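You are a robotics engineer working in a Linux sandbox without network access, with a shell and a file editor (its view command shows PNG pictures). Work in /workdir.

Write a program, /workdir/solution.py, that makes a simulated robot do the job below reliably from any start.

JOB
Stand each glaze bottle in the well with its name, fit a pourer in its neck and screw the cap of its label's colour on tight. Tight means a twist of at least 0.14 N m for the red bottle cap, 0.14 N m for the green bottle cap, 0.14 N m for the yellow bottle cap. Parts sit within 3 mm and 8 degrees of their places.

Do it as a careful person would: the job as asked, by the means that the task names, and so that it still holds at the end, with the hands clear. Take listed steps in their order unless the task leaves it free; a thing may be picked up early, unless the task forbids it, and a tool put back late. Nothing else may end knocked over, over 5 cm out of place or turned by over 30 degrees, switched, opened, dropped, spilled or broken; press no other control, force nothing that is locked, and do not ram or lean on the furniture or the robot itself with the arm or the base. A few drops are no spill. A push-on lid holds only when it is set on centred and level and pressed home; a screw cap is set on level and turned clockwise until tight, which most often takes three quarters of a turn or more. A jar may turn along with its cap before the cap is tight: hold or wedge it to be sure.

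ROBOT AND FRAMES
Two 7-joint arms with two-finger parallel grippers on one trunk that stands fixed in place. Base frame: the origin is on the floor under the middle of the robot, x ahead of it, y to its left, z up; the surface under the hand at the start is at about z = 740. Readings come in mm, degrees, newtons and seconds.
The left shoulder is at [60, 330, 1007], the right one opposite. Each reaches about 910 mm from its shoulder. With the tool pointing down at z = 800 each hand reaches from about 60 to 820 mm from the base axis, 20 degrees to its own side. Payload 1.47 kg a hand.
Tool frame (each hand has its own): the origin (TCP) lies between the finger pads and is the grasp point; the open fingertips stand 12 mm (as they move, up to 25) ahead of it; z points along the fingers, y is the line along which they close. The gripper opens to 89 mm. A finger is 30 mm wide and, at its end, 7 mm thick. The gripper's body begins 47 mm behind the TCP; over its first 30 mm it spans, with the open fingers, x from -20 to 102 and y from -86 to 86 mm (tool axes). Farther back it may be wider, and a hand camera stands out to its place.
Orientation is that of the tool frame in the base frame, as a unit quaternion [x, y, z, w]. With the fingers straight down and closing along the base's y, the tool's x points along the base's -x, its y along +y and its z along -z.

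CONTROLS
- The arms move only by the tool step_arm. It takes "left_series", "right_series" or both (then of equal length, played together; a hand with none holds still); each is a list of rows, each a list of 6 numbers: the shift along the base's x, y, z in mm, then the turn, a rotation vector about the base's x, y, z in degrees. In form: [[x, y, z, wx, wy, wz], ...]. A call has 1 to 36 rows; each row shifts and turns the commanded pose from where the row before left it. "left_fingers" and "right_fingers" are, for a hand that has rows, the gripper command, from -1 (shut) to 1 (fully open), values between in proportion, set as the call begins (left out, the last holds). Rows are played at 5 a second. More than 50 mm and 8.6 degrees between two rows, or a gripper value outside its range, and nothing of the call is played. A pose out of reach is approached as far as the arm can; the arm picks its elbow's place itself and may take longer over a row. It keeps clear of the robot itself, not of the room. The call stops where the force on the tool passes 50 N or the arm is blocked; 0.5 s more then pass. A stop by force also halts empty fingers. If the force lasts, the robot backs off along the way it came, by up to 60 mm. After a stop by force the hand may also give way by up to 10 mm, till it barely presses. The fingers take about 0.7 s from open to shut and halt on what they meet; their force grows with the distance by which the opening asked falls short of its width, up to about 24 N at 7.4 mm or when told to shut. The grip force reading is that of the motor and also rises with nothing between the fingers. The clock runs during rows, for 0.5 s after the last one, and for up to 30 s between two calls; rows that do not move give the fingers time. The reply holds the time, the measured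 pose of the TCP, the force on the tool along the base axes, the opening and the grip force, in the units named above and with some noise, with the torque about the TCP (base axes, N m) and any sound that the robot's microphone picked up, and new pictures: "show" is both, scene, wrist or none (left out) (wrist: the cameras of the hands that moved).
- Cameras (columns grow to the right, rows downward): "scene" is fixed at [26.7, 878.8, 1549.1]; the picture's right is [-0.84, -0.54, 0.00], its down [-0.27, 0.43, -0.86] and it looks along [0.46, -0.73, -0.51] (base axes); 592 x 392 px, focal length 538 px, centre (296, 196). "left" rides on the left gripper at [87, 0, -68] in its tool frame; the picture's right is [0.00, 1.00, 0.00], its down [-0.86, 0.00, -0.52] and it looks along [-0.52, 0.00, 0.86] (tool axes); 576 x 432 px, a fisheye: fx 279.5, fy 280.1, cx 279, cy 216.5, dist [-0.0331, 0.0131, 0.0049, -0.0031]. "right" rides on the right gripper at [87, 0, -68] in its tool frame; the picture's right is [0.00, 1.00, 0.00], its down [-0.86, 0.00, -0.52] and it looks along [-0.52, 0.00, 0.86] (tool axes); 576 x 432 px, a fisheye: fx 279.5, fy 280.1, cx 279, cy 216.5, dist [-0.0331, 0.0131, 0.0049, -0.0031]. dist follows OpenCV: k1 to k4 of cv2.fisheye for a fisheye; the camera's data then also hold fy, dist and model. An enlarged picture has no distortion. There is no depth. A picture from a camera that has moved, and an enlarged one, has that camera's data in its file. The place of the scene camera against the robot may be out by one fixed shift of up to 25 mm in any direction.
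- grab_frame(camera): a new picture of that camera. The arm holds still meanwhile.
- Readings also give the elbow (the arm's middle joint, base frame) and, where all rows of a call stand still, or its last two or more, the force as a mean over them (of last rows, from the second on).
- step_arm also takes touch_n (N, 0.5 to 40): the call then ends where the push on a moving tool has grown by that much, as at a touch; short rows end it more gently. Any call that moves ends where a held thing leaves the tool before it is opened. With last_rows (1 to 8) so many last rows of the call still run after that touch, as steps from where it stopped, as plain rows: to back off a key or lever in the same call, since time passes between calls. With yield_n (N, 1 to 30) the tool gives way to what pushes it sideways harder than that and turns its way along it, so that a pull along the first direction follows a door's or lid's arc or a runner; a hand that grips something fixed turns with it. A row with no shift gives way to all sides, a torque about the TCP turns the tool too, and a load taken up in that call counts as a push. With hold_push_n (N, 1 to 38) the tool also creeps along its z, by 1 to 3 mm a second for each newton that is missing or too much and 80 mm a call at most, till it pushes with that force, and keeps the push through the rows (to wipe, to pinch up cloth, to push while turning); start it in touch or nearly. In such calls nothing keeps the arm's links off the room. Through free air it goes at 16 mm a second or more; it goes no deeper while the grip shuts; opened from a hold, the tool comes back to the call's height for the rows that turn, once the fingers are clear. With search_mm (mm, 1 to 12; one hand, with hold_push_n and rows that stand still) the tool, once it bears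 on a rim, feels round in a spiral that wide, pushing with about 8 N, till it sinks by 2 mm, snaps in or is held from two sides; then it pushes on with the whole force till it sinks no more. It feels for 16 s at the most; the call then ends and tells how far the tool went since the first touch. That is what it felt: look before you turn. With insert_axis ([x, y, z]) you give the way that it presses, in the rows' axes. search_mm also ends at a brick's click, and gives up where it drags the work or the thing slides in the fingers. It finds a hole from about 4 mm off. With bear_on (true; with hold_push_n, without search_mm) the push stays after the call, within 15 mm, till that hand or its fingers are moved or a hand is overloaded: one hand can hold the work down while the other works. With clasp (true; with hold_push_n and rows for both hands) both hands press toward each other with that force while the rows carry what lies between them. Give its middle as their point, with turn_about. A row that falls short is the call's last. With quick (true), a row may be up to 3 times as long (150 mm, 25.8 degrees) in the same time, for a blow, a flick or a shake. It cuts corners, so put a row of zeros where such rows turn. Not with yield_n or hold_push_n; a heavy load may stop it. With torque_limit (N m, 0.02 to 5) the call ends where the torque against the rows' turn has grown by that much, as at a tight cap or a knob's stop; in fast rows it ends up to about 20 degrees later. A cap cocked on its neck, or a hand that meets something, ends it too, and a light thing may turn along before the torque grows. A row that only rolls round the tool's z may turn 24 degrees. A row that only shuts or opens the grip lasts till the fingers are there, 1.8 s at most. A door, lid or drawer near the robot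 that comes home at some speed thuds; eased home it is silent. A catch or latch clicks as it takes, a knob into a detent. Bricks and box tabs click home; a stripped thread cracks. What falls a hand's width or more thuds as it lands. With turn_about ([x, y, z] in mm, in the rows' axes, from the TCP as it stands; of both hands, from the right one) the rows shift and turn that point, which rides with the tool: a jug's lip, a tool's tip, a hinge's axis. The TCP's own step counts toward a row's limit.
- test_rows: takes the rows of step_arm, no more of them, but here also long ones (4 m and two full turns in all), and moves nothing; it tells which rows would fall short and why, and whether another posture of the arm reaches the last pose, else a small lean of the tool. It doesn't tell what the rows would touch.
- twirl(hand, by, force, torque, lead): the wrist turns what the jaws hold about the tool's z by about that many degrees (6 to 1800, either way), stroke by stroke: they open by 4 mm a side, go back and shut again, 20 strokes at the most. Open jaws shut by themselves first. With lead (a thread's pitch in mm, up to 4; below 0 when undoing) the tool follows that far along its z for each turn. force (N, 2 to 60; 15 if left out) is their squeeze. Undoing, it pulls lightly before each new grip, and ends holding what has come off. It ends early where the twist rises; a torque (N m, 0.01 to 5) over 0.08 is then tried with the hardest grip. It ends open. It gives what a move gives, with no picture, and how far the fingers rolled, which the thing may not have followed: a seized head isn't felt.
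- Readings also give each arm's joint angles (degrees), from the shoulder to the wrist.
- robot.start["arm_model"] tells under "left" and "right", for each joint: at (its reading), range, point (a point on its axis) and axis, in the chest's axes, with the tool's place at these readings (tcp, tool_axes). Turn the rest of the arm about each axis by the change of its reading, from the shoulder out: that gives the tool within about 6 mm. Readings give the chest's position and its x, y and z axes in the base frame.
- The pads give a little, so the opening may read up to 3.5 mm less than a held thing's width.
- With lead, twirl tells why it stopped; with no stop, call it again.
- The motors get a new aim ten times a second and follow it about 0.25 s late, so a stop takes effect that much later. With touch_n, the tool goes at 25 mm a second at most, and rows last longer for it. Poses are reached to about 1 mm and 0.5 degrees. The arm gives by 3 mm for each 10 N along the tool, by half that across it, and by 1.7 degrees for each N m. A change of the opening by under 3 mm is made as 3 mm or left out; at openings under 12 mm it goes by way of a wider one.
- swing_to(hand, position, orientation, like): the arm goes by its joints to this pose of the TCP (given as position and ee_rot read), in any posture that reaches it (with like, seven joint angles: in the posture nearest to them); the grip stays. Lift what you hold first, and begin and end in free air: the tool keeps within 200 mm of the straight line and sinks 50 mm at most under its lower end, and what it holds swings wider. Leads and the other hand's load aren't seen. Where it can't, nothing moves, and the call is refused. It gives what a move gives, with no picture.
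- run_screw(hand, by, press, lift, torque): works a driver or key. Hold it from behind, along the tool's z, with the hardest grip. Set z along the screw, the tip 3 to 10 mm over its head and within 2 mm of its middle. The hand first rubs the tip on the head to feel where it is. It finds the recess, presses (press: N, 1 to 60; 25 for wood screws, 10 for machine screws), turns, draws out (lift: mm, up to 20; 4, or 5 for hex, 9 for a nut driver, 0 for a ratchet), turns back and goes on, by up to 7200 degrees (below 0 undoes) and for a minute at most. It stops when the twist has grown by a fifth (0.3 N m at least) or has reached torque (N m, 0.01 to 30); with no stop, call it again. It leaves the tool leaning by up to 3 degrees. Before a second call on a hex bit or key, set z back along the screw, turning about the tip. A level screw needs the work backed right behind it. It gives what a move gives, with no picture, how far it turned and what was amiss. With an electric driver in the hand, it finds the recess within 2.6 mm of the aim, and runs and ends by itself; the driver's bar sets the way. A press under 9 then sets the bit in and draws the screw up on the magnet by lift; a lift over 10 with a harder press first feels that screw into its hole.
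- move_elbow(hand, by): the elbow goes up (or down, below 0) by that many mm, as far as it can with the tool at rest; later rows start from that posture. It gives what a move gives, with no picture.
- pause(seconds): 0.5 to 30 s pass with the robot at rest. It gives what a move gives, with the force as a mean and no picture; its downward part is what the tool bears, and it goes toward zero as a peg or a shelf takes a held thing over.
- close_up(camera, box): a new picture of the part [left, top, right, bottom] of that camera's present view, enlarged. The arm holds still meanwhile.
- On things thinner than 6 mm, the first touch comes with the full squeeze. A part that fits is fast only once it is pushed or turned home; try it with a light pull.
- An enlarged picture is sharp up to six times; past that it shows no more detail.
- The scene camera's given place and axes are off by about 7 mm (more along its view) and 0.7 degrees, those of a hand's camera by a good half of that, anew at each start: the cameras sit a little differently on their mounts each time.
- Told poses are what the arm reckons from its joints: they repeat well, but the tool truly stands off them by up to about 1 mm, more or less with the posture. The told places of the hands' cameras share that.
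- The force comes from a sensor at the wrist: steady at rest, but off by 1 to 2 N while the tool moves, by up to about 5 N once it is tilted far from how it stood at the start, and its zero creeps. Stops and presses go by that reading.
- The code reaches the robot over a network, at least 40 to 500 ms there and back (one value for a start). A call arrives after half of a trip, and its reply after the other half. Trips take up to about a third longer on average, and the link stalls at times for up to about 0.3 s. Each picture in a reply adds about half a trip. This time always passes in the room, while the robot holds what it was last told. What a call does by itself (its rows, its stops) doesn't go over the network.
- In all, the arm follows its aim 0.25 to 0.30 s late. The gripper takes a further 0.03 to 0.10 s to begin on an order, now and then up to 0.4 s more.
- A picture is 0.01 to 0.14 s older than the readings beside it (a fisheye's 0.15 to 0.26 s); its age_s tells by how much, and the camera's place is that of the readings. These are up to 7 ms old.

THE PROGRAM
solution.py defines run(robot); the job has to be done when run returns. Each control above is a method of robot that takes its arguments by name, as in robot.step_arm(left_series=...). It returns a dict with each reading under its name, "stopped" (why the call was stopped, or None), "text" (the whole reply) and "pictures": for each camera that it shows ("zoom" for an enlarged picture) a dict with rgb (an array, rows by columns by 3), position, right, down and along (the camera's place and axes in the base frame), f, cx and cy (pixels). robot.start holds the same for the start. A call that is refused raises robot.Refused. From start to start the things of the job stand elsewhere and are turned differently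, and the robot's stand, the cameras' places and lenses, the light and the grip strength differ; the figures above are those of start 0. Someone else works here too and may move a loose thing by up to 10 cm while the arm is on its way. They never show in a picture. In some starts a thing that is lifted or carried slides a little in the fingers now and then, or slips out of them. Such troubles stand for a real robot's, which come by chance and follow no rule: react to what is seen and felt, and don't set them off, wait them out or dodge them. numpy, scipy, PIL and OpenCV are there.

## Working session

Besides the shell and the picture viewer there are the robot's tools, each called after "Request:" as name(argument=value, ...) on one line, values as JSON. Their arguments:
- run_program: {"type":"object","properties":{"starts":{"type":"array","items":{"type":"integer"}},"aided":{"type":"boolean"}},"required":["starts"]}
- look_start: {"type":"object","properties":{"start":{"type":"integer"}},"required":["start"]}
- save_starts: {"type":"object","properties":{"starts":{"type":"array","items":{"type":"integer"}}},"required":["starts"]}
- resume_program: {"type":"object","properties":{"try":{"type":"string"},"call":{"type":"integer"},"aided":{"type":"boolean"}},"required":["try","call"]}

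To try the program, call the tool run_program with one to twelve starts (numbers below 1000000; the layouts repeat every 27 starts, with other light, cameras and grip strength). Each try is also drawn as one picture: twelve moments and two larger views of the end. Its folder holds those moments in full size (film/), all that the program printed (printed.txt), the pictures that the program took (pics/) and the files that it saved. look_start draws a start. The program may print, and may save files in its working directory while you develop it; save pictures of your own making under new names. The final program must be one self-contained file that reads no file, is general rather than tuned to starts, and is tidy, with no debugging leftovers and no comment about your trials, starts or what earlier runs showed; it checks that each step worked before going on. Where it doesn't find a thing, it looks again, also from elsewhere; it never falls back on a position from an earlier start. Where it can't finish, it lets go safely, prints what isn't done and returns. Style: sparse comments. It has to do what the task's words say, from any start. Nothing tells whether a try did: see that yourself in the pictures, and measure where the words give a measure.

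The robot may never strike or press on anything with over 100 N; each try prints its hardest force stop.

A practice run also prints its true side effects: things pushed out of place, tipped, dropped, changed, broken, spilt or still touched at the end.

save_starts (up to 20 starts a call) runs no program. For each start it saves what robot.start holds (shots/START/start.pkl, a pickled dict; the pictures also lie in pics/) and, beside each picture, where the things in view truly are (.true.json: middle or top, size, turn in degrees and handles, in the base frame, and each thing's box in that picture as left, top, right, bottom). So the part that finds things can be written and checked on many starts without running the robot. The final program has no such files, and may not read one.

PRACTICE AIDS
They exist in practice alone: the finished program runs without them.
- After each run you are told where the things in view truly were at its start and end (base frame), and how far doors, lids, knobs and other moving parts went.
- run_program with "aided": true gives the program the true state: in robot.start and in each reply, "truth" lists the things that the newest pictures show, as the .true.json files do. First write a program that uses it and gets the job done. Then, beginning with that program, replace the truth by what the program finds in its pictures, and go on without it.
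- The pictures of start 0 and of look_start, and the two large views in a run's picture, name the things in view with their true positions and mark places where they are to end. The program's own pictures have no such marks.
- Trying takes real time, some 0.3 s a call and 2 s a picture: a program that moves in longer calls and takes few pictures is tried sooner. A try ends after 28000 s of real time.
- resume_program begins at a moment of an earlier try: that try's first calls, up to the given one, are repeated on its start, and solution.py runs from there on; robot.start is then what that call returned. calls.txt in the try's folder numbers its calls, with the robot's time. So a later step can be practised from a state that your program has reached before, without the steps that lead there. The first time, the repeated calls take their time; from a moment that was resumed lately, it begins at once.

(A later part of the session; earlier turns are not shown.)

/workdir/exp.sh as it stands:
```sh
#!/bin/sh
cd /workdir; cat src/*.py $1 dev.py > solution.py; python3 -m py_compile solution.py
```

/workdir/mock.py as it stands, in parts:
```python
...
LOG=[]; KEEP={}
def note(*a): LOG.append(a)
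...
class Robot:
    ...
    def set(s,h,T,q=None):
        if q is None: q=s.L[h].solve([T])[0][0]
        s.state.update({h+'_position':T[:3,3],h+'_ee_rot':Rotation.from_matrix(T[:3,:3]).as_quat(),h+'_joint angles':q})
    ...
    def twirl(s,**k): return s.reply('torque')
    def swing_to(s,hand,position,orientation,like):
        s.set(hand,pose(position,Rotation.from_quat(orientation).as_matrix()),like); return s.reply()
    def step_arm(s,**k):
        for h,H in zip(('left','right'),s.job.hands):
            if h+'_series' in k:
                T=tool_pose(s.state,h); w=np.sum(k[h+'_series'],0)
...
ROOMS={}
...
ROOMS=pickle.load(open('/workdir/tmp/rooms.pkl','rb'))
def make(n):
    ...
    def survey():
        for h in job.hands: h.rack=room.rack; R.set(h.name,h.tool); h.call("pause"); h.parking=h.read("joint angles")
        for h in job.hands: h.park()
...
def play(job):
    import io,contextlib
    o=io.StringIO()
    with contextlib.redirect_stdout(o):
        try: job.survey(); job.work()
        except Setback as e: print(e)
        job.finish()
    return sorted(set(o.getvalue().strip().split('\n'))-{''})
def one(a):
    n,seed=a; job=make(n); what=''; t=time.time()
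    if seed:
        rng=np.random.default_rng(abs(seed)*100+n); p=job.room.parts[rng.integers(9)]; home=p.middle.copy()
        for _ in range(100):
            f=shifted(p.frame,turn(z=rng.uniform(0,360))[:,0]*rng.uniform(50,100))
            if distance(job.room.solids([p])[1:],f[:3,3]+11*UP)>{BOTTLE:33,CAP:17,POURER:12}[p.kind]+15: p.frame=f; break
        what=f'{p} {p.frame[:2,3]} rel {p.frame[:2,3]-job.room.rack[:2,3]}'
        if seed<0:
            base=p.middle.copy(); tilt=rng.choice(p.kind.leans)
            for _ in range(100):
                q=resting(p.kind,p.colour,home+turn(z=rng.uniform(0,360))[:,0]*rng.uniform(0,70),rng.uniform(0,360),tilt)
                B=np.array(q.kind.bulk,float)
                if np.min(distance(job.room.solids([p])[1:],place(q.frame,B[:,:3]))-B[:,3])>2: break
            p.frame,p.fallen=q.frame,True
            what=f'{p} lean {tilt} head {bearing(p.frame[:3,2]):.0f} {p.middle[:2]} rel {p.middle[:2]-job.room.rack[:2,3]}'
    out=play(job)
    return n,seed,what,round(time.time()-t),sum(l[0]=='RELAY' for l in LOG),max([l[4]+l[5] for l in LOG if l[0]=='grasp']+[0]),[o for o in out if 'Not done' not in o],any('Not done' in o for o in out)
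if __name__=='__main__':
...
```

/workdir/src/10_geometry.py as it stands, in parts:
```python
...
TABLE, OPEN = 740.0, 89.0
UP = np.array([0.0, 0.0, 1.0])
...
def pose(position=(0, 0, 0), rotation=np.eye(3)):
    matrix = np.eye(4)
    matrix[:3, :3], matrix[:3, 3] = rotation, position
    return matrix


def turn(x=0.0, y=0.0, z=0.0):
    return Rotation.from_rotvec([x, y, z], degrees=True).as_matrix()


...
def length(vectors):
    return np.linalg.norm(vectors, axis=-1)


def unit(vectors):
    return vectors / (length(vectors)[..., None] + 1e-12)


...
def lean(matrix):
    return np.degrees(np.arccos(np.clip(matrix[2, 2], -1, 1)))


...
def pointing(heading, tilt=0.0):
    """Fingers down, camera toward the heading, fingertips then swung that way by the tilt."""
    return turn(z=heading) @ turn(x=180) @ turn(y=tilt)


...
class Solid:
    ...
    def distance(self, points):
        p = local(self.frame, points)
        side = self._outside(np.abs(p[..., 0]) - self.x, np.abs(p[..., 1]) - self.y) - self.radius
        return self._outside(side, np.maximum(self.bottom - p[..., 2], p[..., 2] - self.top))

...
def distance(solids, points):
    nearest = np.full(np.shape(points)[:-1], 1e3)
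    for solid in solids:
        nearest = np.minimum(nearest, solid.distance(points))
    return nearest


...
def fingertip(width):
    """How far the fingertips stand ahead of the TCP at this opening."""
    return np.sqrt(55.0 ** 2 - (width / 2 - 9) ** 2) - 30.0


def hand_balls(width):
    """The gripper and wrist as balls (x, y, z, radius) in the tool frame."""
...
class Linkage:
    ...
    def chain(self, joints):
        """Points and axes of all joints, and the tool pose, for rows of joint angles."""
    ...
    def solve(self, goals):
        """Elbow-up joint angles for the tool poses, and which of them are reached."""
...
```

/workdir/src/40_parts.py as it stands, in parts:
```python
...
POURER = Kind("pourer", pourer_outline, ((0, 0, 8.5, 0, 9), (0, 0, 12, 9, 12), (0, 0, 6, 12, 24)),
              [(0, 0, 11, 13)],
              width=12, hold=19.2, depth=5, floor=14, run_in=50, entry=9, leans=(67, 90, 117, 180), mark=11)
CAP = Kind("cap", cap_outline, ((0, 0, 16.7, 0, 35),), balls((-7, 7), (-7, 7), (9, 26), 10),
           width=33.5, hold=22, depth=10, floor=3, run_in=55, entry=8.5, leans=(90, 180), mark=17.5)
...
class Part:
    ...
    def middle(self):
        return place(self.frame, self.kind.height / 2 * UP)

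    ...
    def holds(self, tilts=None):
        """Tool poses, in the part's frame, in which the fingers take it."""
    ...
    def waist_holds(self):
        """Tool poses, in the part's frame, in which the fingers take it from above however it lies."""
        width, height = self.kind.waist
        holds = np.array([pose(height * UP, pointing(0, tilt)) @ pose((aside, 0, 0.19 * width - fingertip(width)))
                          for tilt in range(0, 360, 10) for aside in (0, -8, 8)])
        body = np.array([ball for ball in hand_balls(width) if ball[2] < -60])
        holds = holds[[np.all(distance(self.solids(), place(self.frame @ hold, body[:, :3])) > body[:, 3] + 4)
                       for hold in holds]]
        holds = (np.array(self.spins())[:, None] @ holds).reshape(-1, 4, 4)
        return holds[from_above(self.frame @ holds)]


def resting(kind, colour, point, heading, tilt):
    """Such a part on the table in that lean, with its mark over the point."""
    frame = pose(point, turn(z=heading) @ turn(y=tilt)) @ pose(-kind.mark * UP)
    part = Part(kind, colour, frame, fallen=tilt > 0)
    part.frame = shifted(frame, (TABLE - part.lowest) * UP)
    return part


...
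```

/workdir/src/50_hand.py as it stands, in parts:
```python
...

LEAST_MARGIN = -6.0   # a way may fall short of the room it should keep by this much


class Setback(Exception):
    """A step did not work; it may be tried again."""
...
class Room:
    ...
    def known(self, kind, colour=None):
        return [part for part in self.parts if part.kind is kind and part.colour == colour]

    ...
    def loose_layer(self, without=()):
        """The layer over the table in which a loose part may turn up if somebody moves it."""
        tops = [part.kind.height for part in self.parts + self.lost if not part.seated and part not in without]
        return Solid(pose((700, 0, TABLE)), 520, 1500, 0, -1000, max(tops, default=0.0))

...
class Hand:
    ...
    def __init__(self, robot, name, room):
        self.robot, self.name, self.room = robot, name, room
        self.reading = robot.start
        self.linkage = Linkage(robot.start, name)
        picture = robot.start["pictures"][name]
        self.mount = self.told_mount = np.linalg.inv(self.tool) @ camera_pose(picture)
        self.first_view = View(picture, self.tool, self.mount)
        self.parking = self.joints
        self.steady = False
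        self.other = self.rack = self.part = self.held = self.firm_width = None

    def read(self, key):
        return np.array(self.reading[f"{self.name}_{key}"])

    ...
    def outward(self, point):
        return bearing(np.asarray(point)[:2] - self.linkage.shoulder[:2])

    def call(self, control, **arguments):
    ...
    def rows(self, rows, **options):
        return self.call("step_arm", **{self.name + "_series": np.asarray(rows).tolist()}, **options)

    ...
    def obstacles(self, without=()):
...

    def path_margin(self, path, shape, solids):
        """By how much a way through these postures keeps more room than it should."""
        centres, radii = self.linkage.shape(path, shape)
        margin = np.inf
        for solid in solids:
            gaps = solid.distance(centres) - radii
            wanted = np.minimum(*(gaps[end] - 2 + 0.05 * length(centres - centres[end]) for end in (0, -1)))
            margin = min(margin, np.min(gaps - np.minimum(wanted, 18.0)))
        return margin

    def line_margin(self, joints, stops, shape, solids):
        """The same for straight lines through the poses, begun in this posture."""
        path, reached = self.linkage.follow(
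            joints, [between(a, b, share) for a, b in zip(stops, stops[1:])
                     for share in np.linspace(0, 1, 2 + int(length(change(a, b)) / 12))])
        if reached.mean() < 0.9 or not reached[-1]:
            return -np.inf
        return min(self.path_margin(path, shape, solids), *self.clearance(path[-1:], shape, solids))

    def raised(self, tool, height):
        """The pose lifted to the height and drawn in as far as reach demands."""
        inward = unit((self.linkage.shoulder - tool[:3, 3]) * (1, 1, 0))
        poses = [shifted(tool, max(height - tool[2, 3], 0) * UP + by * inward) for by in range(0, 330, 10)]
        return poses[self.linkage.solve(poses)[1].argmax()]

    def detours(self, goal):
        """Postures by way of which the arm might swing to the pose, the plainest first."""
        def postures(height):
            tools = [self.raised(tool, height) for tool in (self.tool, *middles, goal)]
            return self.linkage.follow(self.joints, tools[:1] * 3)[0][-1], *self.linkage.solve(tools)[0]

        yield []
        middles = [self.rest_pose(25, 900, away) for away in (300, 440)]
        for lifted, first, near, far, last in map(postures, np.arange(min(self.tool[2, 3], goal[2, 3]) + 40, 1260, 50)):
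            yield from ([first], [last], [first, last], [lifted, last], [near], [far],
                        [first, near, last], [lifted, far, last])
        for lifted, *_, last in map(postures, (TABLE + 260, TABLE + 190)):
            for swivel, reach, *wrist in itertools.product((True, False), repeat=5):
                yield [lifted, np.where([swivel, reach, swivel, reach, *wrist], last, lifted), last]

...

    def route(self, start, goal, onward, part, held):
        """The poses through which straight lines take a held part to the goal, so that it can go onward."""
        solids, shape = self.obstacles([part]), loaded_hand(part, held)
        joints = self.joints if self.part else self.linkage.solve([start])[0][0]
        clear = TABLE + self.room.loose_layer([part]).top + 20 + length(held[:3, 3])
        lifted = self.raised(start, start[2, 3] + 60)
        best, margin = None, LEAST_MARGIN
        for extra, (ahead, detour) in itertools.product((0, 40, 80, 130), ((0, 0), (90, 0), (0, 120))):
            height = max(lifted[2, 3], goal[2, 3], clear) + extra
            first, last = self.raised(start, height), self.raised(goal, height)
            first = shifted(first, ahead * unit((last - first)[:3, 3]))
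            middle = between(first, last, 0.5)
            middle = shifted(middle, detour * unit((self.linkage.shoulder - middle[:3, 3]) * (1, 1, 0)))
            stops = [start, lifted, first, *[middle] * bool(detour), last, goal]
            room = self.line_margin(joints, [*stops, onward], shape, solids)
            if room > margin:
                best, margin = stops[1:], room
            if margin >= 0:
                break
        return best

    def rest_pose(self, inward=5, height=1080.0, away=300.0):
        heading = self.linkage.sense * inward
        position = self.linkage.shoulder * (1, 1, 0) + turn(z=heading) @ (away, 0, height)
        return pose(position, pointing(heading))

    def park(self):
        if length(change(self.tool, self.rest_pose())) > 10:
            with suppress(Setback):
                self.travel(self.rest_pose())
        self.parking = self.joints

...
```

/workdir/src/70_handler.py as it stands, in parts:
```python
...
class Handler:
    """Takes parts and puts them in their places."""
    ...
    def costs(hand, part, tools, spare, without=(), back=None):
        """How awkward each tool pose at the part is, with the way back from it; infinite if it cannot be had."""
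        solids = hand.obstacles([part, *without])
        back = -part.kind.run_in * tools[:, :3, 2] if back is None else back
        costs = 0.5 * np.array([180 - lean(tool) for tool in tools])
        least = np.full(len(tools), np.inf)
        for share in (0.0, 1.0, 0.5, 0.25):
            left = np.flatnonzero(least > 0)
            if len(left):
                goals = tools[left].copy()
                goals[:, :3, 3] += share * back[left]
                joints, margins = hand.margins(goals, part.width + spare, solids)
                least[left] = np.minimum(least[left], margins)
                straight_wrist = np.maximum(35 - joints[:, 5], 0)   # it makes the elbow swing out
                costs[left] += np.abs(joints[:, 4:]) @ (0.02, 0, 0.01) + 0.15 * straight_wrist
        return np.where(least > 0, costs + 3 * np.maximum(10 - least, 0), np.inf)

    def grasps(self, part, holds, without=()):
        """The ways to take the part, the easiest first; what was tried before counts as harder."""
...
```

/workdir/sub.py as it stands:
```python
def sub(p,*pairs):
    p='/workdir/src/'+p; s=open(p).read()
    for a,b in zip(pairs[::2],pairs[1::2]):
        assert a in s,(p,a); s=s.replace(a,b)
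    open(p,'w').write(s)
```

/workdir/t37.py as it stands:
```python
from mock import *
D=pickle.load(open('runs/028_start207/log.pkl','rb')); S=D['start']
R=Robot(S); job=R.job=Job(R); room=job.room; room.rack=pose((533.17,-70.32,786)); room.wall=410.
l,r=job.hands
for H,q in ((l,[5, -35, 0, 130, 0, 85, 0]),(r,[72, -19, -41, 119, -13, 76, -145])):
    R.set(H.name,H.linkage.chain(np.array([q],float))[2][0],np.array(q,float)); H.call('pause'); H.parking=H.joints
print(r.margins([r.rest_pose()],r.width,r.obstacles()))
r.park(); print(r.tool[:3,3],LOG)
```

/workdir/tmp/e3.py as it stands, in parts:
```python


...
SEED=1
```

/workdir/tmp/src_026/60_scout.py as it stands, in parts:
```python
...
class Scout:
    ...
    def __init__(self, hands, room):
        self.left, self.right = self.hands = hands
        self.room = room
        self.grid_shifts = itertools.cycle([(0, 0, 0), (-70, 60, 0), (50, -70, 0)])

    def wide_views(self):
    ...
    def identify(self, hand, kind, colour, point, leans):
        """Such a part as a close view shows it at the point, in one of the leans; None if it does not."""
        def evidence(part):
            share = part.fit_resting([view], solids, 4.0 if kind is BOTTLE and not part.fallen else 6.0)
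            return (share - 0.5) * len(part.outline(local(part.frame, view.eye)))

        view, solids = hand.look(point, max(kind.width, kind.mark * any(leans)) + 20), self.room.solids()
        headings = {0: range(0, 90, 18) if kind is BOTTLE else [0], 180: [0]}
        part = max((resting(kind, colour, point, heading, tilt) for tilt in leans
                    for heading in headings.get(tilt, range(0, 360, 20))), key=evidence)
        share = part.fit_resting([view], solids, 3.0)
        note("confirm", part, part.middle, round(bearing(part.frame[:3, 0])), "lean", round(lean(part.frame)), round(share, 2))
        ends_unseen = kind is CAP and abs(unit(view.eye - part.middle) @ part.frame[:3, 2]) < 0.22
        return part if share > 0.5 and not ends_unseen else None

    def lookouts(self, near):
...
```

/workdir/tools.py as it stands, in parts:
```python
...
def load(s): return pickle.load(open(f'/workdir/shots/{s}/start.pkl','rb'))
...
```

```bash
cd /workdir && cp -r src tmp/src_029 && cat > tmp/p.py <<'E'
s=open('src/50_hand.py').read()
a=s.index('    def path_margin('); b=s.index('    def line_margin(')
s=s[:a]+'''    def path_margins(self, path, shape, solids):
        """By how much each posture on a way keeps more room than it should; near tight ends, less will do."""
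        centres, radii = self.linkage.shape(path, shape)
        gained = 0.05 * length(centres - centres[[0, -1], None]) - 2
        margins = np.full(len(path), np.inf)
        for solid in solids:
            gaps = solid.distance(centres) - radii
            wanted = np.min(gaps[[0, -1], None] + gained, 0, initial=18.0)
            margins = np.minimum(margins, np.min(gaps - wanted, 1))
        return margins

'''+s[b:]
s=s.replace('''        """The same for straight lines through the poses, begun in this posture."""''','''        """The least such margin on straight lines through the poses, begun in this posture."""''')
s=s.replace("return min(self.path_margin(path, shape, solids), *self","return min(*self.path_margins(path, shape, solids), *self")
a=s.index('    def detours('); b=s.index('    def route(')
s=s[:a]+'''    def waypoints(self, goal, end):
        """Postures toward which a way is sought: its end, plain ones higher up, then scattered ones."""
        heights = np.arange(min(self.tool[2, 3], goal[2, 3], 1200) + 40, 1260, 50)
        tools = self.tool, goal, self.rest_pose(25, 900, 400)
        plain = self.linkage.solve([self.raised(tool, height) for height in heights for tool in tools])[0]
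        yield from (end, *plain)
        for spread in np.linspace(10, 35, 120):
            for centre in (self.joints, end, *self.dice.choice(plain, 2)):
                yield np.clip(self.dice.normal(centre, spread / SWEEP), *self.linkage.limits.T)

    def way(self, goal, end):
        """Postures through which the empty hand can swing to the end, from trees grown toward each other."""
        def advance(a, b):
            leg = np.linspace(a, b, 6 + int(np.max(np.abs(b - a) * SWEEP)))
            margins = self.path_margins(np.array([self.joints, *leg, end]), shape, solids)[1:-1]
            free = margins >= max(-0.07 * count, LEAST_MARGIN)
            return (b, True) if free.all() else (leg[int(0.7 * free.argmin())], False)

        solids, shape = [*self.obstacles(), self.room.loose_layer()], hand_balls(self.width)
        trees = outward, inward = [[self.joints]], [[end]]
        for count, target in enumerate(self.waypoints(goal, end)):
            for tree in trees if count % 2 or not count else trees[::-1]:
                branch = min(tree, key=lambda branch: length((branch[-1] - target) * SWEEP))
                target, met = advance(branch[-1], target)
                tree.append([*branch, target])
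            if met:
                way, ahead = [self.joints], outward[-1][1:] + inward[-1][-2::-1]
                while ahead:
                    farthest = next((k for k in range(len(ahead) - 1, 0, -1) if advance(way[-1], ahead[k])[1]), 0)
                    way, ahead = [*way, ahead[farthest]], ahead[farthest + 1:]
                note("way", count, len(way) - 1)
                return np.array(way[1:])
        return None

    def travel(self, goal):
        """Swings the empty hand to the pose."""
        (joints,), (margin,) = self.margins([goal], self.width, self.obstacles())
        for _ in range(3 if margin > LEAST_MARGIN else 0):
            postures = self.way(goal, joints)
            if postures is None:
                break
            with suppress(Refusal):
                for tool, posture in zip([*self.linkage.chain(postures)[2][:-1], goal], postures):
                    if self.call("swing_to", hand=self.name, position=tool[:3, 3].tolist(), like=posture.tolist(),
                                 orientation=Rotation.from_matrix(tool[:3, :3]).as_quat().tolist()):
                        raise Setback(self.reading["stopped"])
                return
        raise Setback(f"the {self.name} hand has no free way to {goal[:3, 3].round()}")

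'''+s[b:]
s=s.replace('''LEAST_MARGIN = -6.0   # a way may fall short of the room it should keep by this much
''','''LEAST_MARGIN = -6.0   # a way may fall short of the room it should keep by this much
SWEEP = np.array([1, 1, 1, 1, 0.7, 0.7, 0.3])   # how much a turn of each joint moves the arm
''')
s=s.replace('''        self.steady = False
        self.other =''','''        self.steady = False
        self.dice = np.random.default_rng(0)
        self.other =''')
open('src/50_hand.py','w').write(s)
E
python3 tmp/p.py; cat > t33.py <<'E'
from mock import *
sw=Robot.swing_to
def sw2(s,hand,position,orientation,like): print('     ',hand,np.array(position),np.array(like)); return sw(s,hand,position,orientation,like)
for n,h,q in ((8,1,[58, 42, 13, 92, -44, 88, -30]),(0,1,[110, 68, -35, 106, 89, -38, -9]),(21,0,[122, 62, -62, 117, -23, 15, 106]),(0,1,[85, 38, -2, 102, -30, 92, 157]),(10,1,[147,-52,-115,81,-6,77,-95])):
    Robot.swing_to=sw
    job=make(n); job.survey(); H=job.hands[h]; R=H.robot; del LOG[:]; Robot.swing_to=sw2
    R.set(H.name,H.linkage.chain(np.array([q],float))[2][0],np.array(q,float)); H.call('pause'); t=time.time(); print(n,H.tool[:3,3],q)
    H.park(); print('  ->',H.tool[:3,3],LOG,time.time()-t)
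E
python3 t33.py; python3 t37.py
```

```text
8 [371.  58. 805.] [58, 42, 13, 92, -44, 88, -30]
      right [432. -90. 857.] [ 52.  31.   2. 105. -41.  90. -33.]
      right [ 359. -304. 1080.] [ 26. -36. -14. 129.  -8.  86.   9.]
  -> [ 359. -304. 1080.] [('way', 41, 2)] 1.3493170738220215
0 [401. 157. 793.] [110, 68, -35, 106, 89, -38, -9]
      right [381. 201. 804.] [107.  55. -32. 110.  79. -27.  -1.]
      right [341. 246. 804.] [108.  51. -31. 110.  69. -19.  -2.]
      right [357. 310. 865.] [ 98.  42. -32. 106.  25.  -6.  34.]
      right [450. 187. 851.] [ 74.  30. -20. 107. -31.  22.  87.]
      right [ 431. -325. 1347.] [ 22. -36.  -8. 101. -17.  76.  36.]
      right [ 359. -304. 1080.] [ 26. -36. -14. 129.  -8.  86.   9.]
  -> [ 359. -304. 1080.] [('way', 415, 6)] 16.62175750732422
21 [ 409. -154.  790.] [122, 62, -62, 117, -23, 15, 106]
      left [ 410. -158.  820.] [112.  48. -53. 111. -24.  30.  91.]
      left [ 359.  304. 1080.] [  5. -35.   0. 129.  -0.  85.   0.]
  -> [ 359.  304. 1080.] [('way', 56, 2)] 2.590374231338501
0 [232.  32. 806.] [85, 38, -2, 102, -30, 92, 157]
      right [212.  51. 834.] [ 81.  31.   1. 102. -24.  90. 141.]
      right [ 428. -326. 1358.] [ 22. -35.  -8.  98. -17.  78.  36.]
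      right [ 359. -304. 1080.] [ 26. -36. -14. 129.  -8.  86.   9.]
  -> [ 359. -304. 1080.] [('way', 151, 3)] 5.033701419830322
10 [ 599. -107.  948.] [147, -52, -115, 81, -6, 77, -95]
      right [ 494.   22. 1162.] [ 150.   -9. -106.   87.   -6.   72.  -15.]
      right [ 423. -161. 1238.] [ 42.  -6. -15.  77.  -2. 108.   1.]
      right [ 359. -304. 1080.] [ 26. -36. -14. 129.  -8.  86.  10.]
  -> [ 359. -304. 1080.] [('way', 199, 3)] 8.620629072189331
(array([[ 26., -36., -14., 129.,  -8.,  86.,  10.]]), array([19.]))
[ 359. -304. 1080.] [('way', 18, 3)]
```

```bash
cd /workdir && cat > tmp/p.py <<'E'
s=open('mock.py').read()
s=s.replace('''    def swing_to(s,hand,position,orientation,like):
''','''    def swing_to(s,hand,position,orientation,like):
        q=np.array(s.state[hand+'_joint angles'],float); P=s.L[hand].chain(np.linspace(q,like,20))[2][:,:3,3]
        d=length(P[:,None]-np.linspace(P[0],P[-1],40)).min(1).max(); sink=min(P[0,2],P[-1,2])-P[:,2].min()
        if d>180 or sink>40: LOG.append(('wide',round(d),round(sink),q,np.array(like)))
''')
s=s.replace("[o for o in out if 'Not done' not in o],","[o for o in out if 'Not done' not in o][:3]+[l for l in LOG if l[0]=='wide' or l[0]=='way' and l[1]>60],")
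open('mock.py','w').write(s)
E
python3 tmp/p.py; time timeout 560 python3 mock.py "[0]" 2>&1 | cut -c1-400
```

```text
27 runs, seconds [18. 54.]
real	4m39.347s
user	8m52.702s
sys	0m0.304s
```

```bash
cd /workdir && for s in 1 2 3 5 26; do echo "== $s"; uniq -c runs/029_start$s/printed.txt | head -24 | cut -c1-130; done
```

```text
== 1
      1 drop green bottle [655.  22. 888.] 110
      1 apple: the green bottle left the fingers
      1 drop white pourer [ 541. -271.  920.] 261
      2 apple: the white pourer left the fingers
      1 apple: the white pourer is not where it was
      2 apple: the white pourer left the fingers
      1 drop green cap [ 520. -422.  924.] 611
      1 apple: the green cap left the fingers
== 2
      1 drop red bottle [780.  61. 827.] 146
      1 cherry: the red bottle left the fingers
      1 drop white pourer [ 747. -482.  920.] 237
      1 apple: the white pourer left the fingers
      1 apple: the right hand has no free way to [ 782. -480.  826.]
      1 cherry: the right hand has no free way to [ 782. -480.  826.]
      1 apple: the right hand has no free way to [ 782. -480.  826.]
      1 cherry: the right hand has no free way to [ 782. -480.  826.]
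      1 apple: the right hand has no free way to [ 782. -480.  826.]
      1 cherry: the right hand has no free way to [ 782. -480.  826.]
      1 apple: the right hand has no free way to [ 782. -480.  826.]
      1 cherry: the right hand has no free way to [ 782. -480.  826.]
      3 cherry: no hand can take the white pourer to its place
      1 drop green cap [ 683. -344.  923.] 359
      1 apple: the green cap left the fingers
      1 Not done for the cherry bottle: fit its pourer, screw its cap on.
== 3
      2 apple: the green bottle left the fingers
      1 drop white pourer [ 648. -268.  921.] 298
      1 chilli: the white pourer left the fingers
      1 drop green cap [ 692. -423.  922.] 554
      1 apple: the green cap left the fingers
== 5
      1 drop yellow bottle [599. 215. 888.] 84
      2 chilli: the yellow bottle left the fingers
      1 drop white pourer [ 535. -255.  919.] 327
      1 chilli: the white pourer left the fingers
      5 chilli: stopped in row 2 (right hand): the force on the tool changed by as much as was asked; the commanded pose now lies 
      1 apple: the green cap is not where it was
      1 drop red cap [ 486. -204.  922.] 455
      1 cherry: the red cap left the fingers
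      7 cherry: no red cap is in sight
      1 Not done for the cherry bottle: screw its cap on.
      1 Not done for the chilli bottle: fit its pourer, screw its cap on.
== 26
      1 drop yellow bottle [758. 176. 888.] 82
      1 chilli: the yellow bottle left the fingers
      1 drop white pourer [607. -84. 920.] 238
      2 cherry: the white pourer left the fingers
      1 drop red cap [ 748. -338.  924.] 583
      1 cherry: the red cap left the fingers
      5 cherry: no hand can take the red cap to its place
      1 Not done for the cherry bottle: screw its cap on.
```

```bash
cd /workdir && for s in 1 3 5 26; do echo "== $s"; grep -v -E "close_up|pause|# way|# locate" runs/029_start$s/trace.txt | grep -E -B4 "left the fingers" | sed 's/ M \[[^]]*\]//; s/step_arm/st/; s/{} //; s/ F \[[^]]*\]//; s/ q \[[^]]*\]//' | tr -s ' ' | cut -c1-110 | awk 'BEGIN{RS="--\n"} !/DROP/{print}' ; done; grep -E "# (grasp|RELAY|SETBACK|DROP)" runs/029_start1/trace.txt | sed -n 8,32p | cut -c1-100
```

```text
== 1
280 st r {'right_fingers': -1.0} 373.1 [543.4, -400.7, 770.3] w 24.0 
281 st r 374.7 [543.2, -400.4, 830.4] w 24.0 
 # slide white pourer 0.91 [-0. 0.13 0.32]
284 st r 381.2 [399.8, -441.7, 830.1] w 0.0 stopped in row 22 (right hand): the held thing left the tool; the 
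 # SETBACK the white pourer left the fingers

386 st l {'left_fingers': -1.0} 539.9 [448.7, 119.4, 779.0] w 12.4 
387 st l 541.5 [448.6, 120.0, 839.0] w 12.4 
 # slide white pourer 0.89 [-0. 0.19 0.01]
390 st l 544.9 [449.0, 120.0, 958.2] w 0.0 heard: thud stopped in row 6 (left hand): the held thing left the t
 # SETBACK the white pourer left the fingers

415 st r 577.2 [393.6, 14.4, 833.8] w 24.0 
 # slide white pourer 0.93 [-0. 0.16 0.32]
418 st r 583.0 [358.0, 111.3, 833.7] w 24.0 
419 st r 584.2 [358.0, 112.3, 821.1] w 0.0 stopped in row 1 (right hand): the held thing left the tool; the co
 # SETBACK the white pourer left the fingers

== 3
116 st l {'left_fingers': -1.0} 151.8 [687.1, 41.3, 833.1] w 46.0 
117 st l 153.5 [686.8, 41.5, 893.4] w 46.0 
 # slide green bottle 0.76 [-0. 0.34 -0.16]
120 st l 156.7 [668.8, 49.3, 982.3] w 7.2 heard: thud stopped in row 5 (left hand): the held thing left the to
 # SETBACK the green bottle left the fingers

228 st l {'touch_n': 6} 317.7 [443.3, 123.8, 879.6] w 67.6 
231 st l {'touch_n': 6} 321.9 [443.6, 124.4, 833.1] w 67.6 
234 st l {'left_fingers': -1.0} 325.5 [443.8, 124.2, 833.3] w 46.0 
235 st l 327.6 [443.4, 124.4, 893.3] w 26.4 stopped in row 4 (left hand): the held thing left the tool; the co
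 # SETBACK the green bottle left the fingers

== 5
207 st r {'touch_n': 6} 296.6 [478.6, 123.3, 831.6] w 68.0 
210 st r {'touch_n': 8} 299.7 [477.7, 123.0, 832.3] w 68.0 
211 st r {'right_fingers': -1.0} 301.3 [477.7, 123.1, 832.3] w 46.0 
212 st r 304.3 [477.8, 122.8, 894.6] w 0.0 stopped in row 4 (right hand): the held thing left the tool; the co
 # SETBACK the yellow bottle left the fingers

== 26
362 st l 592.8 [474.3, 175.3, 839.0] w 12.5 
 # slide white pourer 0.88 [ 0. -0.16 0.1 ]
365 st l 597.0 [474.9, 174.4, 959.8] w 12.5 
366 st l 598.8 [500.5, 93.4, 960.3] w 0.0 heard: thud stopped in row 5 (left hand): the held thing left the to
 # SETBACK the white pourer left the fingers

   # grasp white pourer [ 697.97 -164.54] right 1 1 tilt 0 open 34
   # grasp white pourer [ 615.84 -351.81] right 2 0 tilt 0 open 34
   # DROP
   # SETBACK the white pourer left the fingers
   # grasp white pourer [ 543.11 -417.94] right 22 25 tilt 40 open 46
   # RELAY [ 463.75 -405.95] 66 0
   # SETBACK the white pourer left the fingers
   # grasp white pourer [ 408.82 -462.61] right 44 51 tilt 140 open 46
   # RELAY [475.07  79.51] 118 90
   # grasp white pourer [467.34  78.02] left 4 38 tilt 60 open 46
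   # RELAY [424.6   74.12] 66 0
   # grasp white pourer [425.02  73.58] left 1 0 tilt 0 open 34
   # SETBACK the white pourer is not where it was
   # grasp white pourer [448.65 119.  ] left 1 0 tilt 0 open 34
   # SETBACK the white pourer left the fingers
   # grasp white pourer [387.67   5.41] right 15 18 tilt 90 open 46
   # RELAY [415.83  79.18] 118 67
   # SETBACK the white pourer left the fingers
   # grasp white pourer [319.85 134.09] right 7 41 tilt 60 open 46
   # RELAY [424.6   74.12] 66 0
   # grasp white pourer [424.26  75.6 ] right 1 0 tilt 0 open 34
   # grasp yellow cap [ 610.54 -407.51] right 1 0 tilt 0 open 55.5
   # grasp red cap [ 683.76 -385.48] right 1 1 tilt 0 open 55.5
   # grasp green cap [ 541.97 -492.08] right 18 16 tilt 30 open 55.5
   # DROP
```

```bash
cd /workdir && grep -v -E "close_up|pause" runs/029_start5/trace.txt | grep -E -B7 "SETBACK stopped in row 2" | sed 's/step_arm/st/; s/{} //; s/the force on the tool changed.*//' | tr -s ' ' | cut -c1-190 | head -27; grep -E "# bench|# calib right" runs/029_start5/trace.txt runs/029_start26/trace.txt; grep "confirm red cap" runs/029_start26/trace.txt | tail -2
```

```text
342 swing_to r 497.5 [530.3, -446.6, 807.4] F [0.4, 0.1, 0.0] M [-0.01, 0.04, -0.03] w 88.9 q [13, 19, -17, 125, -41, 43, 120] 
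343 st r {'right_fingers': 0.03370786516853941} 499.1 [530.6, -446.6, 807.4] F [0.5, -0.1, 0.0] M [0.01, 0.05, -0.05] w 45.6 q [13, 19, -17, 125, -41, 43, 120] 
 # locate white pourer 0.98 [ 530.09 -481.39 756.36] [ 0.06 -0.05 -0.2 ]
346 st r {'touch_n': 6} 502.6 [530.0, -458.8, 787.9] F [0.5, 0.0, 0.4] M [0.04, 0.04, -0.04] w 45.6 q [12, 22, -18, 125, -42, 40, 121] 
 # locate white pourer 0.92 [ 530.04 -481.41 756.21] [-0.05 -0.02 0.01]
349 st r {'touch_n': 6} 506.5 [531.1, -471.7, 767.5] F [0.2, -0.5, 0.8] M [0.05, 0.02, -0.03] w 45.6 q [11, 26, -18, 125, -43, 37, 122] stopped in row 2 (right hand): 
351 st r 509.1 [530.5, -446.2, 806.2] F [0.5, -0.6, 0.0] M [0.08, 0.04, -0.06] w 45.6 q [13, 20, -17, 125, -41, 43, 121] 
 # SETBACK stopped in row 2 (right hand): 
--
359 swing_to r 530.2 [530.7, -446.8, 806.6] F [0.6, -0.1, 0.1] M [0.02, 0.06, -0.05] w 88.9 q [15, 20, -19, 125, -40, 43, 121] 
360 st r {'right_fingers': 0.03370786516853941} 531.8 [531.0, -446.7, 806.8] F [0.7, -0.1, 0.2] M [0.03, 0.06, -0.05] w 46.4 q [15, 20, -18, 125, -40, 43, 121] 
 # locate white pourer 0.97 [ 530.01 -481.35 756.37] [-0.5 0.47 0.21]
363 st r {'touch_n': 6} 535.2 [530.1, -458.8, 787.9] F [0.7, 0.1, 0.2] M [0.0, 0.08, -0.06] w 46.4 q [14, 22, -19, 126, -41, 39, 121] 
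 # locate white pourer 0.96 [ 530.04 -481.25 756.36] [0.02 0.1 0.03]
366 st r {'touch_n': 6} 539.1 [531.7, -471.7, 767.5] F [0.2, -0.3, 0.0] M [0.04, 0.0, -0.03] w 46.0 q [12, 26, -20, 125, -42, 36, 121] stopped in row 2 (right hand): 
368 st r 541.9 [530.3, -445.8, 806.8] F [-0.1, -0.5, 0.0] M [0.07, -0.02, -0.02] w 46.0 q [15, 20, -19, 126, -40, 43, 121] 
 # SETBACK stopped in row 2 (right hand): 
--
376 swing_to r 561.9 [531.7, -446.9, 807.1] F [0.6, 0.5, 0.1] M [-0.05, 0.04, -0.05] w 88.9 q [14, 20, -18, 125, -40, 43, 121] 
377 st r {'right_fingers': 0.03370786516853941} 563.5 [531.5, -446.9, 807.4] F [0.5, -0.1, 0.0] M [0.01, 0.04, -0.04] w 46.4 q [14, 20, -18, 125, -40, 43, 121] 
 # locate white pourer 0.97 [ 529.94 -481.2 756.34] [-0.44 0.45 0.31]
380 st r {'touch_n': 6} 567.0 [530.8, -459.2, 787.9] F [0.8, -0.4, 0.3] M [0.07, 0.09, -0.06] w 46.4 q [13, 22, -19, 125, -42, 40, 121] 
 # locate white pourer 0.95 [ 529.96 -481.28 756.24] [ 0.02 -0.08 -0.03]
383 st r {'touch_n': 6} 570.9 [530.5, -471.0, 767.2] F [0.3, -0.4, 0.8] M [0.01, 0.04, -0.03] w 46.4 q [12, 26, -20, 125, -43, 36, 122] stopped in row 2 (right hand): 
385 st r 573.6 [531.1, -446.2, 806.7] F [0.6, -0.1, 0.4] M [0.04, 0.05, -0.05] w 46.4 q [14, 20, -18, 125, -40, 43, 120] 
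 # SETBACK stopped in row 2 (right hand): 
--
runs/029_start5/trace.txt:   # bench 0.97 [ 571.95 -117.92  783.63] 418.0
runs/029_start5/trace.txt:   # calib right 5 0.98 [ 574.74 -115.73  785.11] [-0.09  0.    0.06]
runs/029_start26/trace.txt:   # bench 0.97 [573.02 -67.04 786.08] 418.0
runs/029_start26/trace.txt:   # calib right 5 0.97 [574.86 -64.55 786.32] [ 0.01 -0.04  0.01]
   # confirm red cap [ 767.16 -339.    757.87] 0 lean 0 0.96
   # confirm red cap [ 692.28 -409.26  756.85] 53 lean 88 1.0
```

```bash
cd /workdir && ls runs/029_start5/pics | sed -n '/^34[0-9]/p' | tr '\n' ' '; grep -n -E "^(45[5-9]|4[6-9][0-9]) swing|confirm red cap" runs/029_start5/trace.txt | cut -c1-80 | tail -14; python3 show.py 380 3 029_start5:341,029_start5:345,029_start5:348 2>&1 | tail -3; cat show.py
```

```text
342_zoom.json 342_zoom.png 343_zoom.json 343_zoom.png 697:   # confirm red cap [ 264.32 -489.18  756.78] -47 lean 91 0.9
699:477 swing_to r {} 723.0 [585.1, -381.1, 1042.0] F [0.9, -0.4, -0.3] M [0.05,
703:480 swing_to r {} 727.0 [757.7, -427.8, 1041.8] F [0.3, -0.2, 0.6] M [0.03, 
707:483 swing_to r {} 731.5 [397.9, -255.6, 1041.9] F [0.6, 0.3, 0.1] M [-0.03, 
711:486 swing_to r {} 735.5 [577.8, -251.6, 1041.9] F [0.5, -0.3, 0.4] M [0.05, 
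715:489 swing_to r {} 739.4 [757.4, -250.3, 1042.5] F [0.3, 0.4, 0.2] M [-0.04, 
719:492 swing_to r {} 743.8 [404.8, -83.4, 1041.7] F [0.3, 0.2, 0.4] M [-0.03, 0
723:495 swing_to r {} 748.1 [580.6, -76.2, 1042.3] F [0.6, 0.1, 0.0] M [0.0, 0.0
727:498 swing_to r {} 752.2 [758.8, -71.4, 1042.0] F [0.6, 0.0, 0.1] M [0.01, 0.
831:   # confirm red cap [ 264.01 -489.38  756.66] -47 lean 89 1.0
970:   # confirm red cap [ 264.33 -489.35  756.76] -47 lean 91 0.89
1036:   # confirm red cap [ 263.99 -488.94  756.75] -47 lean 91 1.0
1174:   # confirm red cap [ 263.98 -489.24  756.6 ] -47 lean 89 0.88
1240:   # confirm red cap [ 263.68 -488.98  756.75] -47 lean 91 1.0
    run,calls=a.split(':'); D=getrun(run)
    ^^^^^^^^^
ValueError: too many values to unpack (expected 2)
from lib import *
import sys
ims=[]; size=int(sys.argv[1]); n=int(sys.argv[2])
for a in sys.argv[3:]:
    run,calls=a.split(':'); D=getrun(run)
    for c in calls.split(','):
        p=min(D['pics'],key=lambda p:abs(p['call']-int(c)-.1))
        im=cv2.resize((255*(rgb(p)['rgb']/255)**0.7).astype(np.uint8),(size,size),interpolation=cv2.INTER_AREA)
        cv2.putText(im,f"{run.split('t')[-1]}:{p['call']}",(3,14),0,.5,(0,255,255),1); ims.append(im)
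save('a.png',grid(ims,n))
```

```bash
cd /workdir && cat > tmp/p.py <<'E'
from sub import sub
sub('70_handler.py','''        least = np.full(len(tools), np.inf)
''','''        corner = (15, (part.width + spare) / 2 + 4, fingertip(part.width))
        least = np.where(tools[:, 2, 3] - np.abs(tools[:, 2, :3]) @ corner > TABLE + 1, np.inf, 0.0)
''')
sub('60_scout.py','''        ends_unseen = kind is CAP and abs(unit(view.eye - part.middle) @ part.frame[:3, 2]) < 0.22
        return part if share > 0.5 and not ends_unseen else None
''','''        if share < 0.5:
            return None
        if kind is CAP and colour not in self.glimpsed and abs(unit(view.eye - part.middle) @ part.frame[:3, 2]) < 0.22:
            self.glimpsed.add(colour)   # the next view may show which end is the open one
            return None
        return part
''','''        self.room = room
        self.grid''','''        self.room = room
        self.glimpsed = set()
        self.grid''')
E
PYTHONPATH=. python3 tmp/p.py; grep -E "# (confirm|grasp).*cap" runs/029_start26/trace.txt | cut -c1-90; cat > t38.py <<'E'
from mock import *
def case(n,kind,colour,xy,head,tilt,near=None):
    job=make(n); room=job.room
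    p=min(room.known(kind,colour),key=lambda p:length(p.middle[:2]-(near or xy)))
    q=resting(kind,colour,(*xy,750),head,tilt); p.frame,p.fallen=q.frame,True
    t=time.time(); out=play(job)
    print(n,p,out,round(time.time()-t),[l[1:] for l in LOG if l[0]=='RELAY' or l[0]=='way' and l[1]>60])
    return job,p
if __name__=='__main__':
    case(26,CAP,'red',(692,-409),53,90)
    case(5,POURER,None,(530,-492),-90,117)
    case(5,CAP,'red',(264,-489),-47,90)
E
python3 t38.py
```

```text
   # confirm yellow cap [ 720.56 -122.07  758.54] 0 lean 0 1.0
   # confirm red cap [ 767.16 -339.    757.87] 0 lean 0 0.96
   # confirm green cap [ 854.33 -425.39  757.95] 0 lean 0 1.0
   # confirm yellow cap [720.21 345.48 757.48] 0 lean 0 0.21
   # grasp green cap [ 854.33 -425.39] right 33 27 tilt 40 open 55.5
   # grasp yellow cap [ 720.56 -122.07] right 1 0 tilt 0 open 55.5
   # grasp red cap [ 767.16 -339.  ] right 6 3 tilt 5 open 55.5
   # confirm red cap [ 692.28 -409.26  756.85] 53 lean 88 1.0
26 red cap [] 25 [(array([460., 184.]), 90, 90), (array([475., 175.]), 90, 0)]
5 red pourer [] 28 [(array([370.,  13.]), 117, 117), (array([446., 129.]), 117, 67), (array([455., 124.]), 67, 0)]
5 red cap ['Not done for the cherry bottle: screw its cap on.', 'cherry: no hand can take the red cap to its place'] 19 []
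```

```bash
cd /workdir && cat > t39.py <<'E'
from t38 import *
import mock
D=pickle.load(open('runs/029_start26/log.pkl','rb')); print(ROOMS[26][2],ROOMS[26][3][:3,3],D['keep']['room'][2],D['keep']['room'][3][:3,3]); ROOMS[26]=D['keep']['room']
sh=Handler.shift
def shift(s,part):
    g=s.grasps(part,part.waist_holds() if part.fallen else part.holds())
    print(part,len(g),[(round(x.cost),round(180-lean(part.frame@x.hold)),round(180-lean(x.hold))) for x in g[:8]],file=sys.__stdout__)
    return sh(s,part)
Handler.shift=shift
case(26,CAP,'red',(692.3,-409.3),53,88)
case(5,CAP,'red',(264,-489),-47,90)
E
python3 t39.py | uniq
```

```text
418.0 [828. -85. 740.] 418.0 [828. -84. 740.]
red cap 0 []
26 red cap ['Not done for the cherry bottle: screw its cap on.', 'cherry: no hand can take the red cap to its place'] 20 []
red cap 0 []
5 red cap ['Not done for the cherry bottle: screw its cap on.', 'cherry: no hand can take the red cap to its place'] 20 []
```

```bash
cd /workdir && cat > tmp/p.py <<'E'
from sub import sub
sub('40_parts.py','''        holds = np.array([pose(height * UP, pointing(0, tilt)) @ pose((aside, 0, 0.19 * width - fingertip(width)))
                          for tilt in range(0, 360, 10) for aside in (0, -8, 8)])
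''','''        around = [pose(height * UP, pointing(0, tilt)) for tilt in range(0, 360, 10)]
        by_the_ends = [pose(height * UP, turn(x=side)) for side in (90, -90)] * (self.kind is CAP)
        holds = np.array([hold @ pose((aside, 0, 0.19 * width - fingertip(width)))
                          for hold in around + by_the_ends for aside in (0, -8, 8)])
''')
E
PYTHONPATH=. python3 tmp/p.py; python3 t39.py | uniq
```

```text
418.0 [828. -85. 740.] 418.0 [828. -84. 740.]
red cap 2 [(48, 60, 90), (60, 60, 90)]
red cap 214 [(1, 0, 90), (1, 0, 90), (2, 0, 90), (2, 0, 90), (2, 0, 90), (4, 0, 90), (4, 0, 90), (4, 0, 90)]
26 red cap [] 26 [(array([460., 184.]), 88, 90), (array([475., 175.]), 90, 0)]
red cap 2 [(42, 60, 90), (51, 60, 90)]
red cap 232 [(1, 0, 90), (1, 0, 90), (1, 0, 90), (2, 0, 90), (2, 0, 90), (2, 0, 90), (4, 0, 90), (4, 0, 90)]
5 red cap [] 28 [(array([440., 133.]), 90, 90), (array([455., 124.]), 90, 0)]
```

```bash
cd /workdir && ./exp.sh tmp/e3.py
```

```text
(no output)
```

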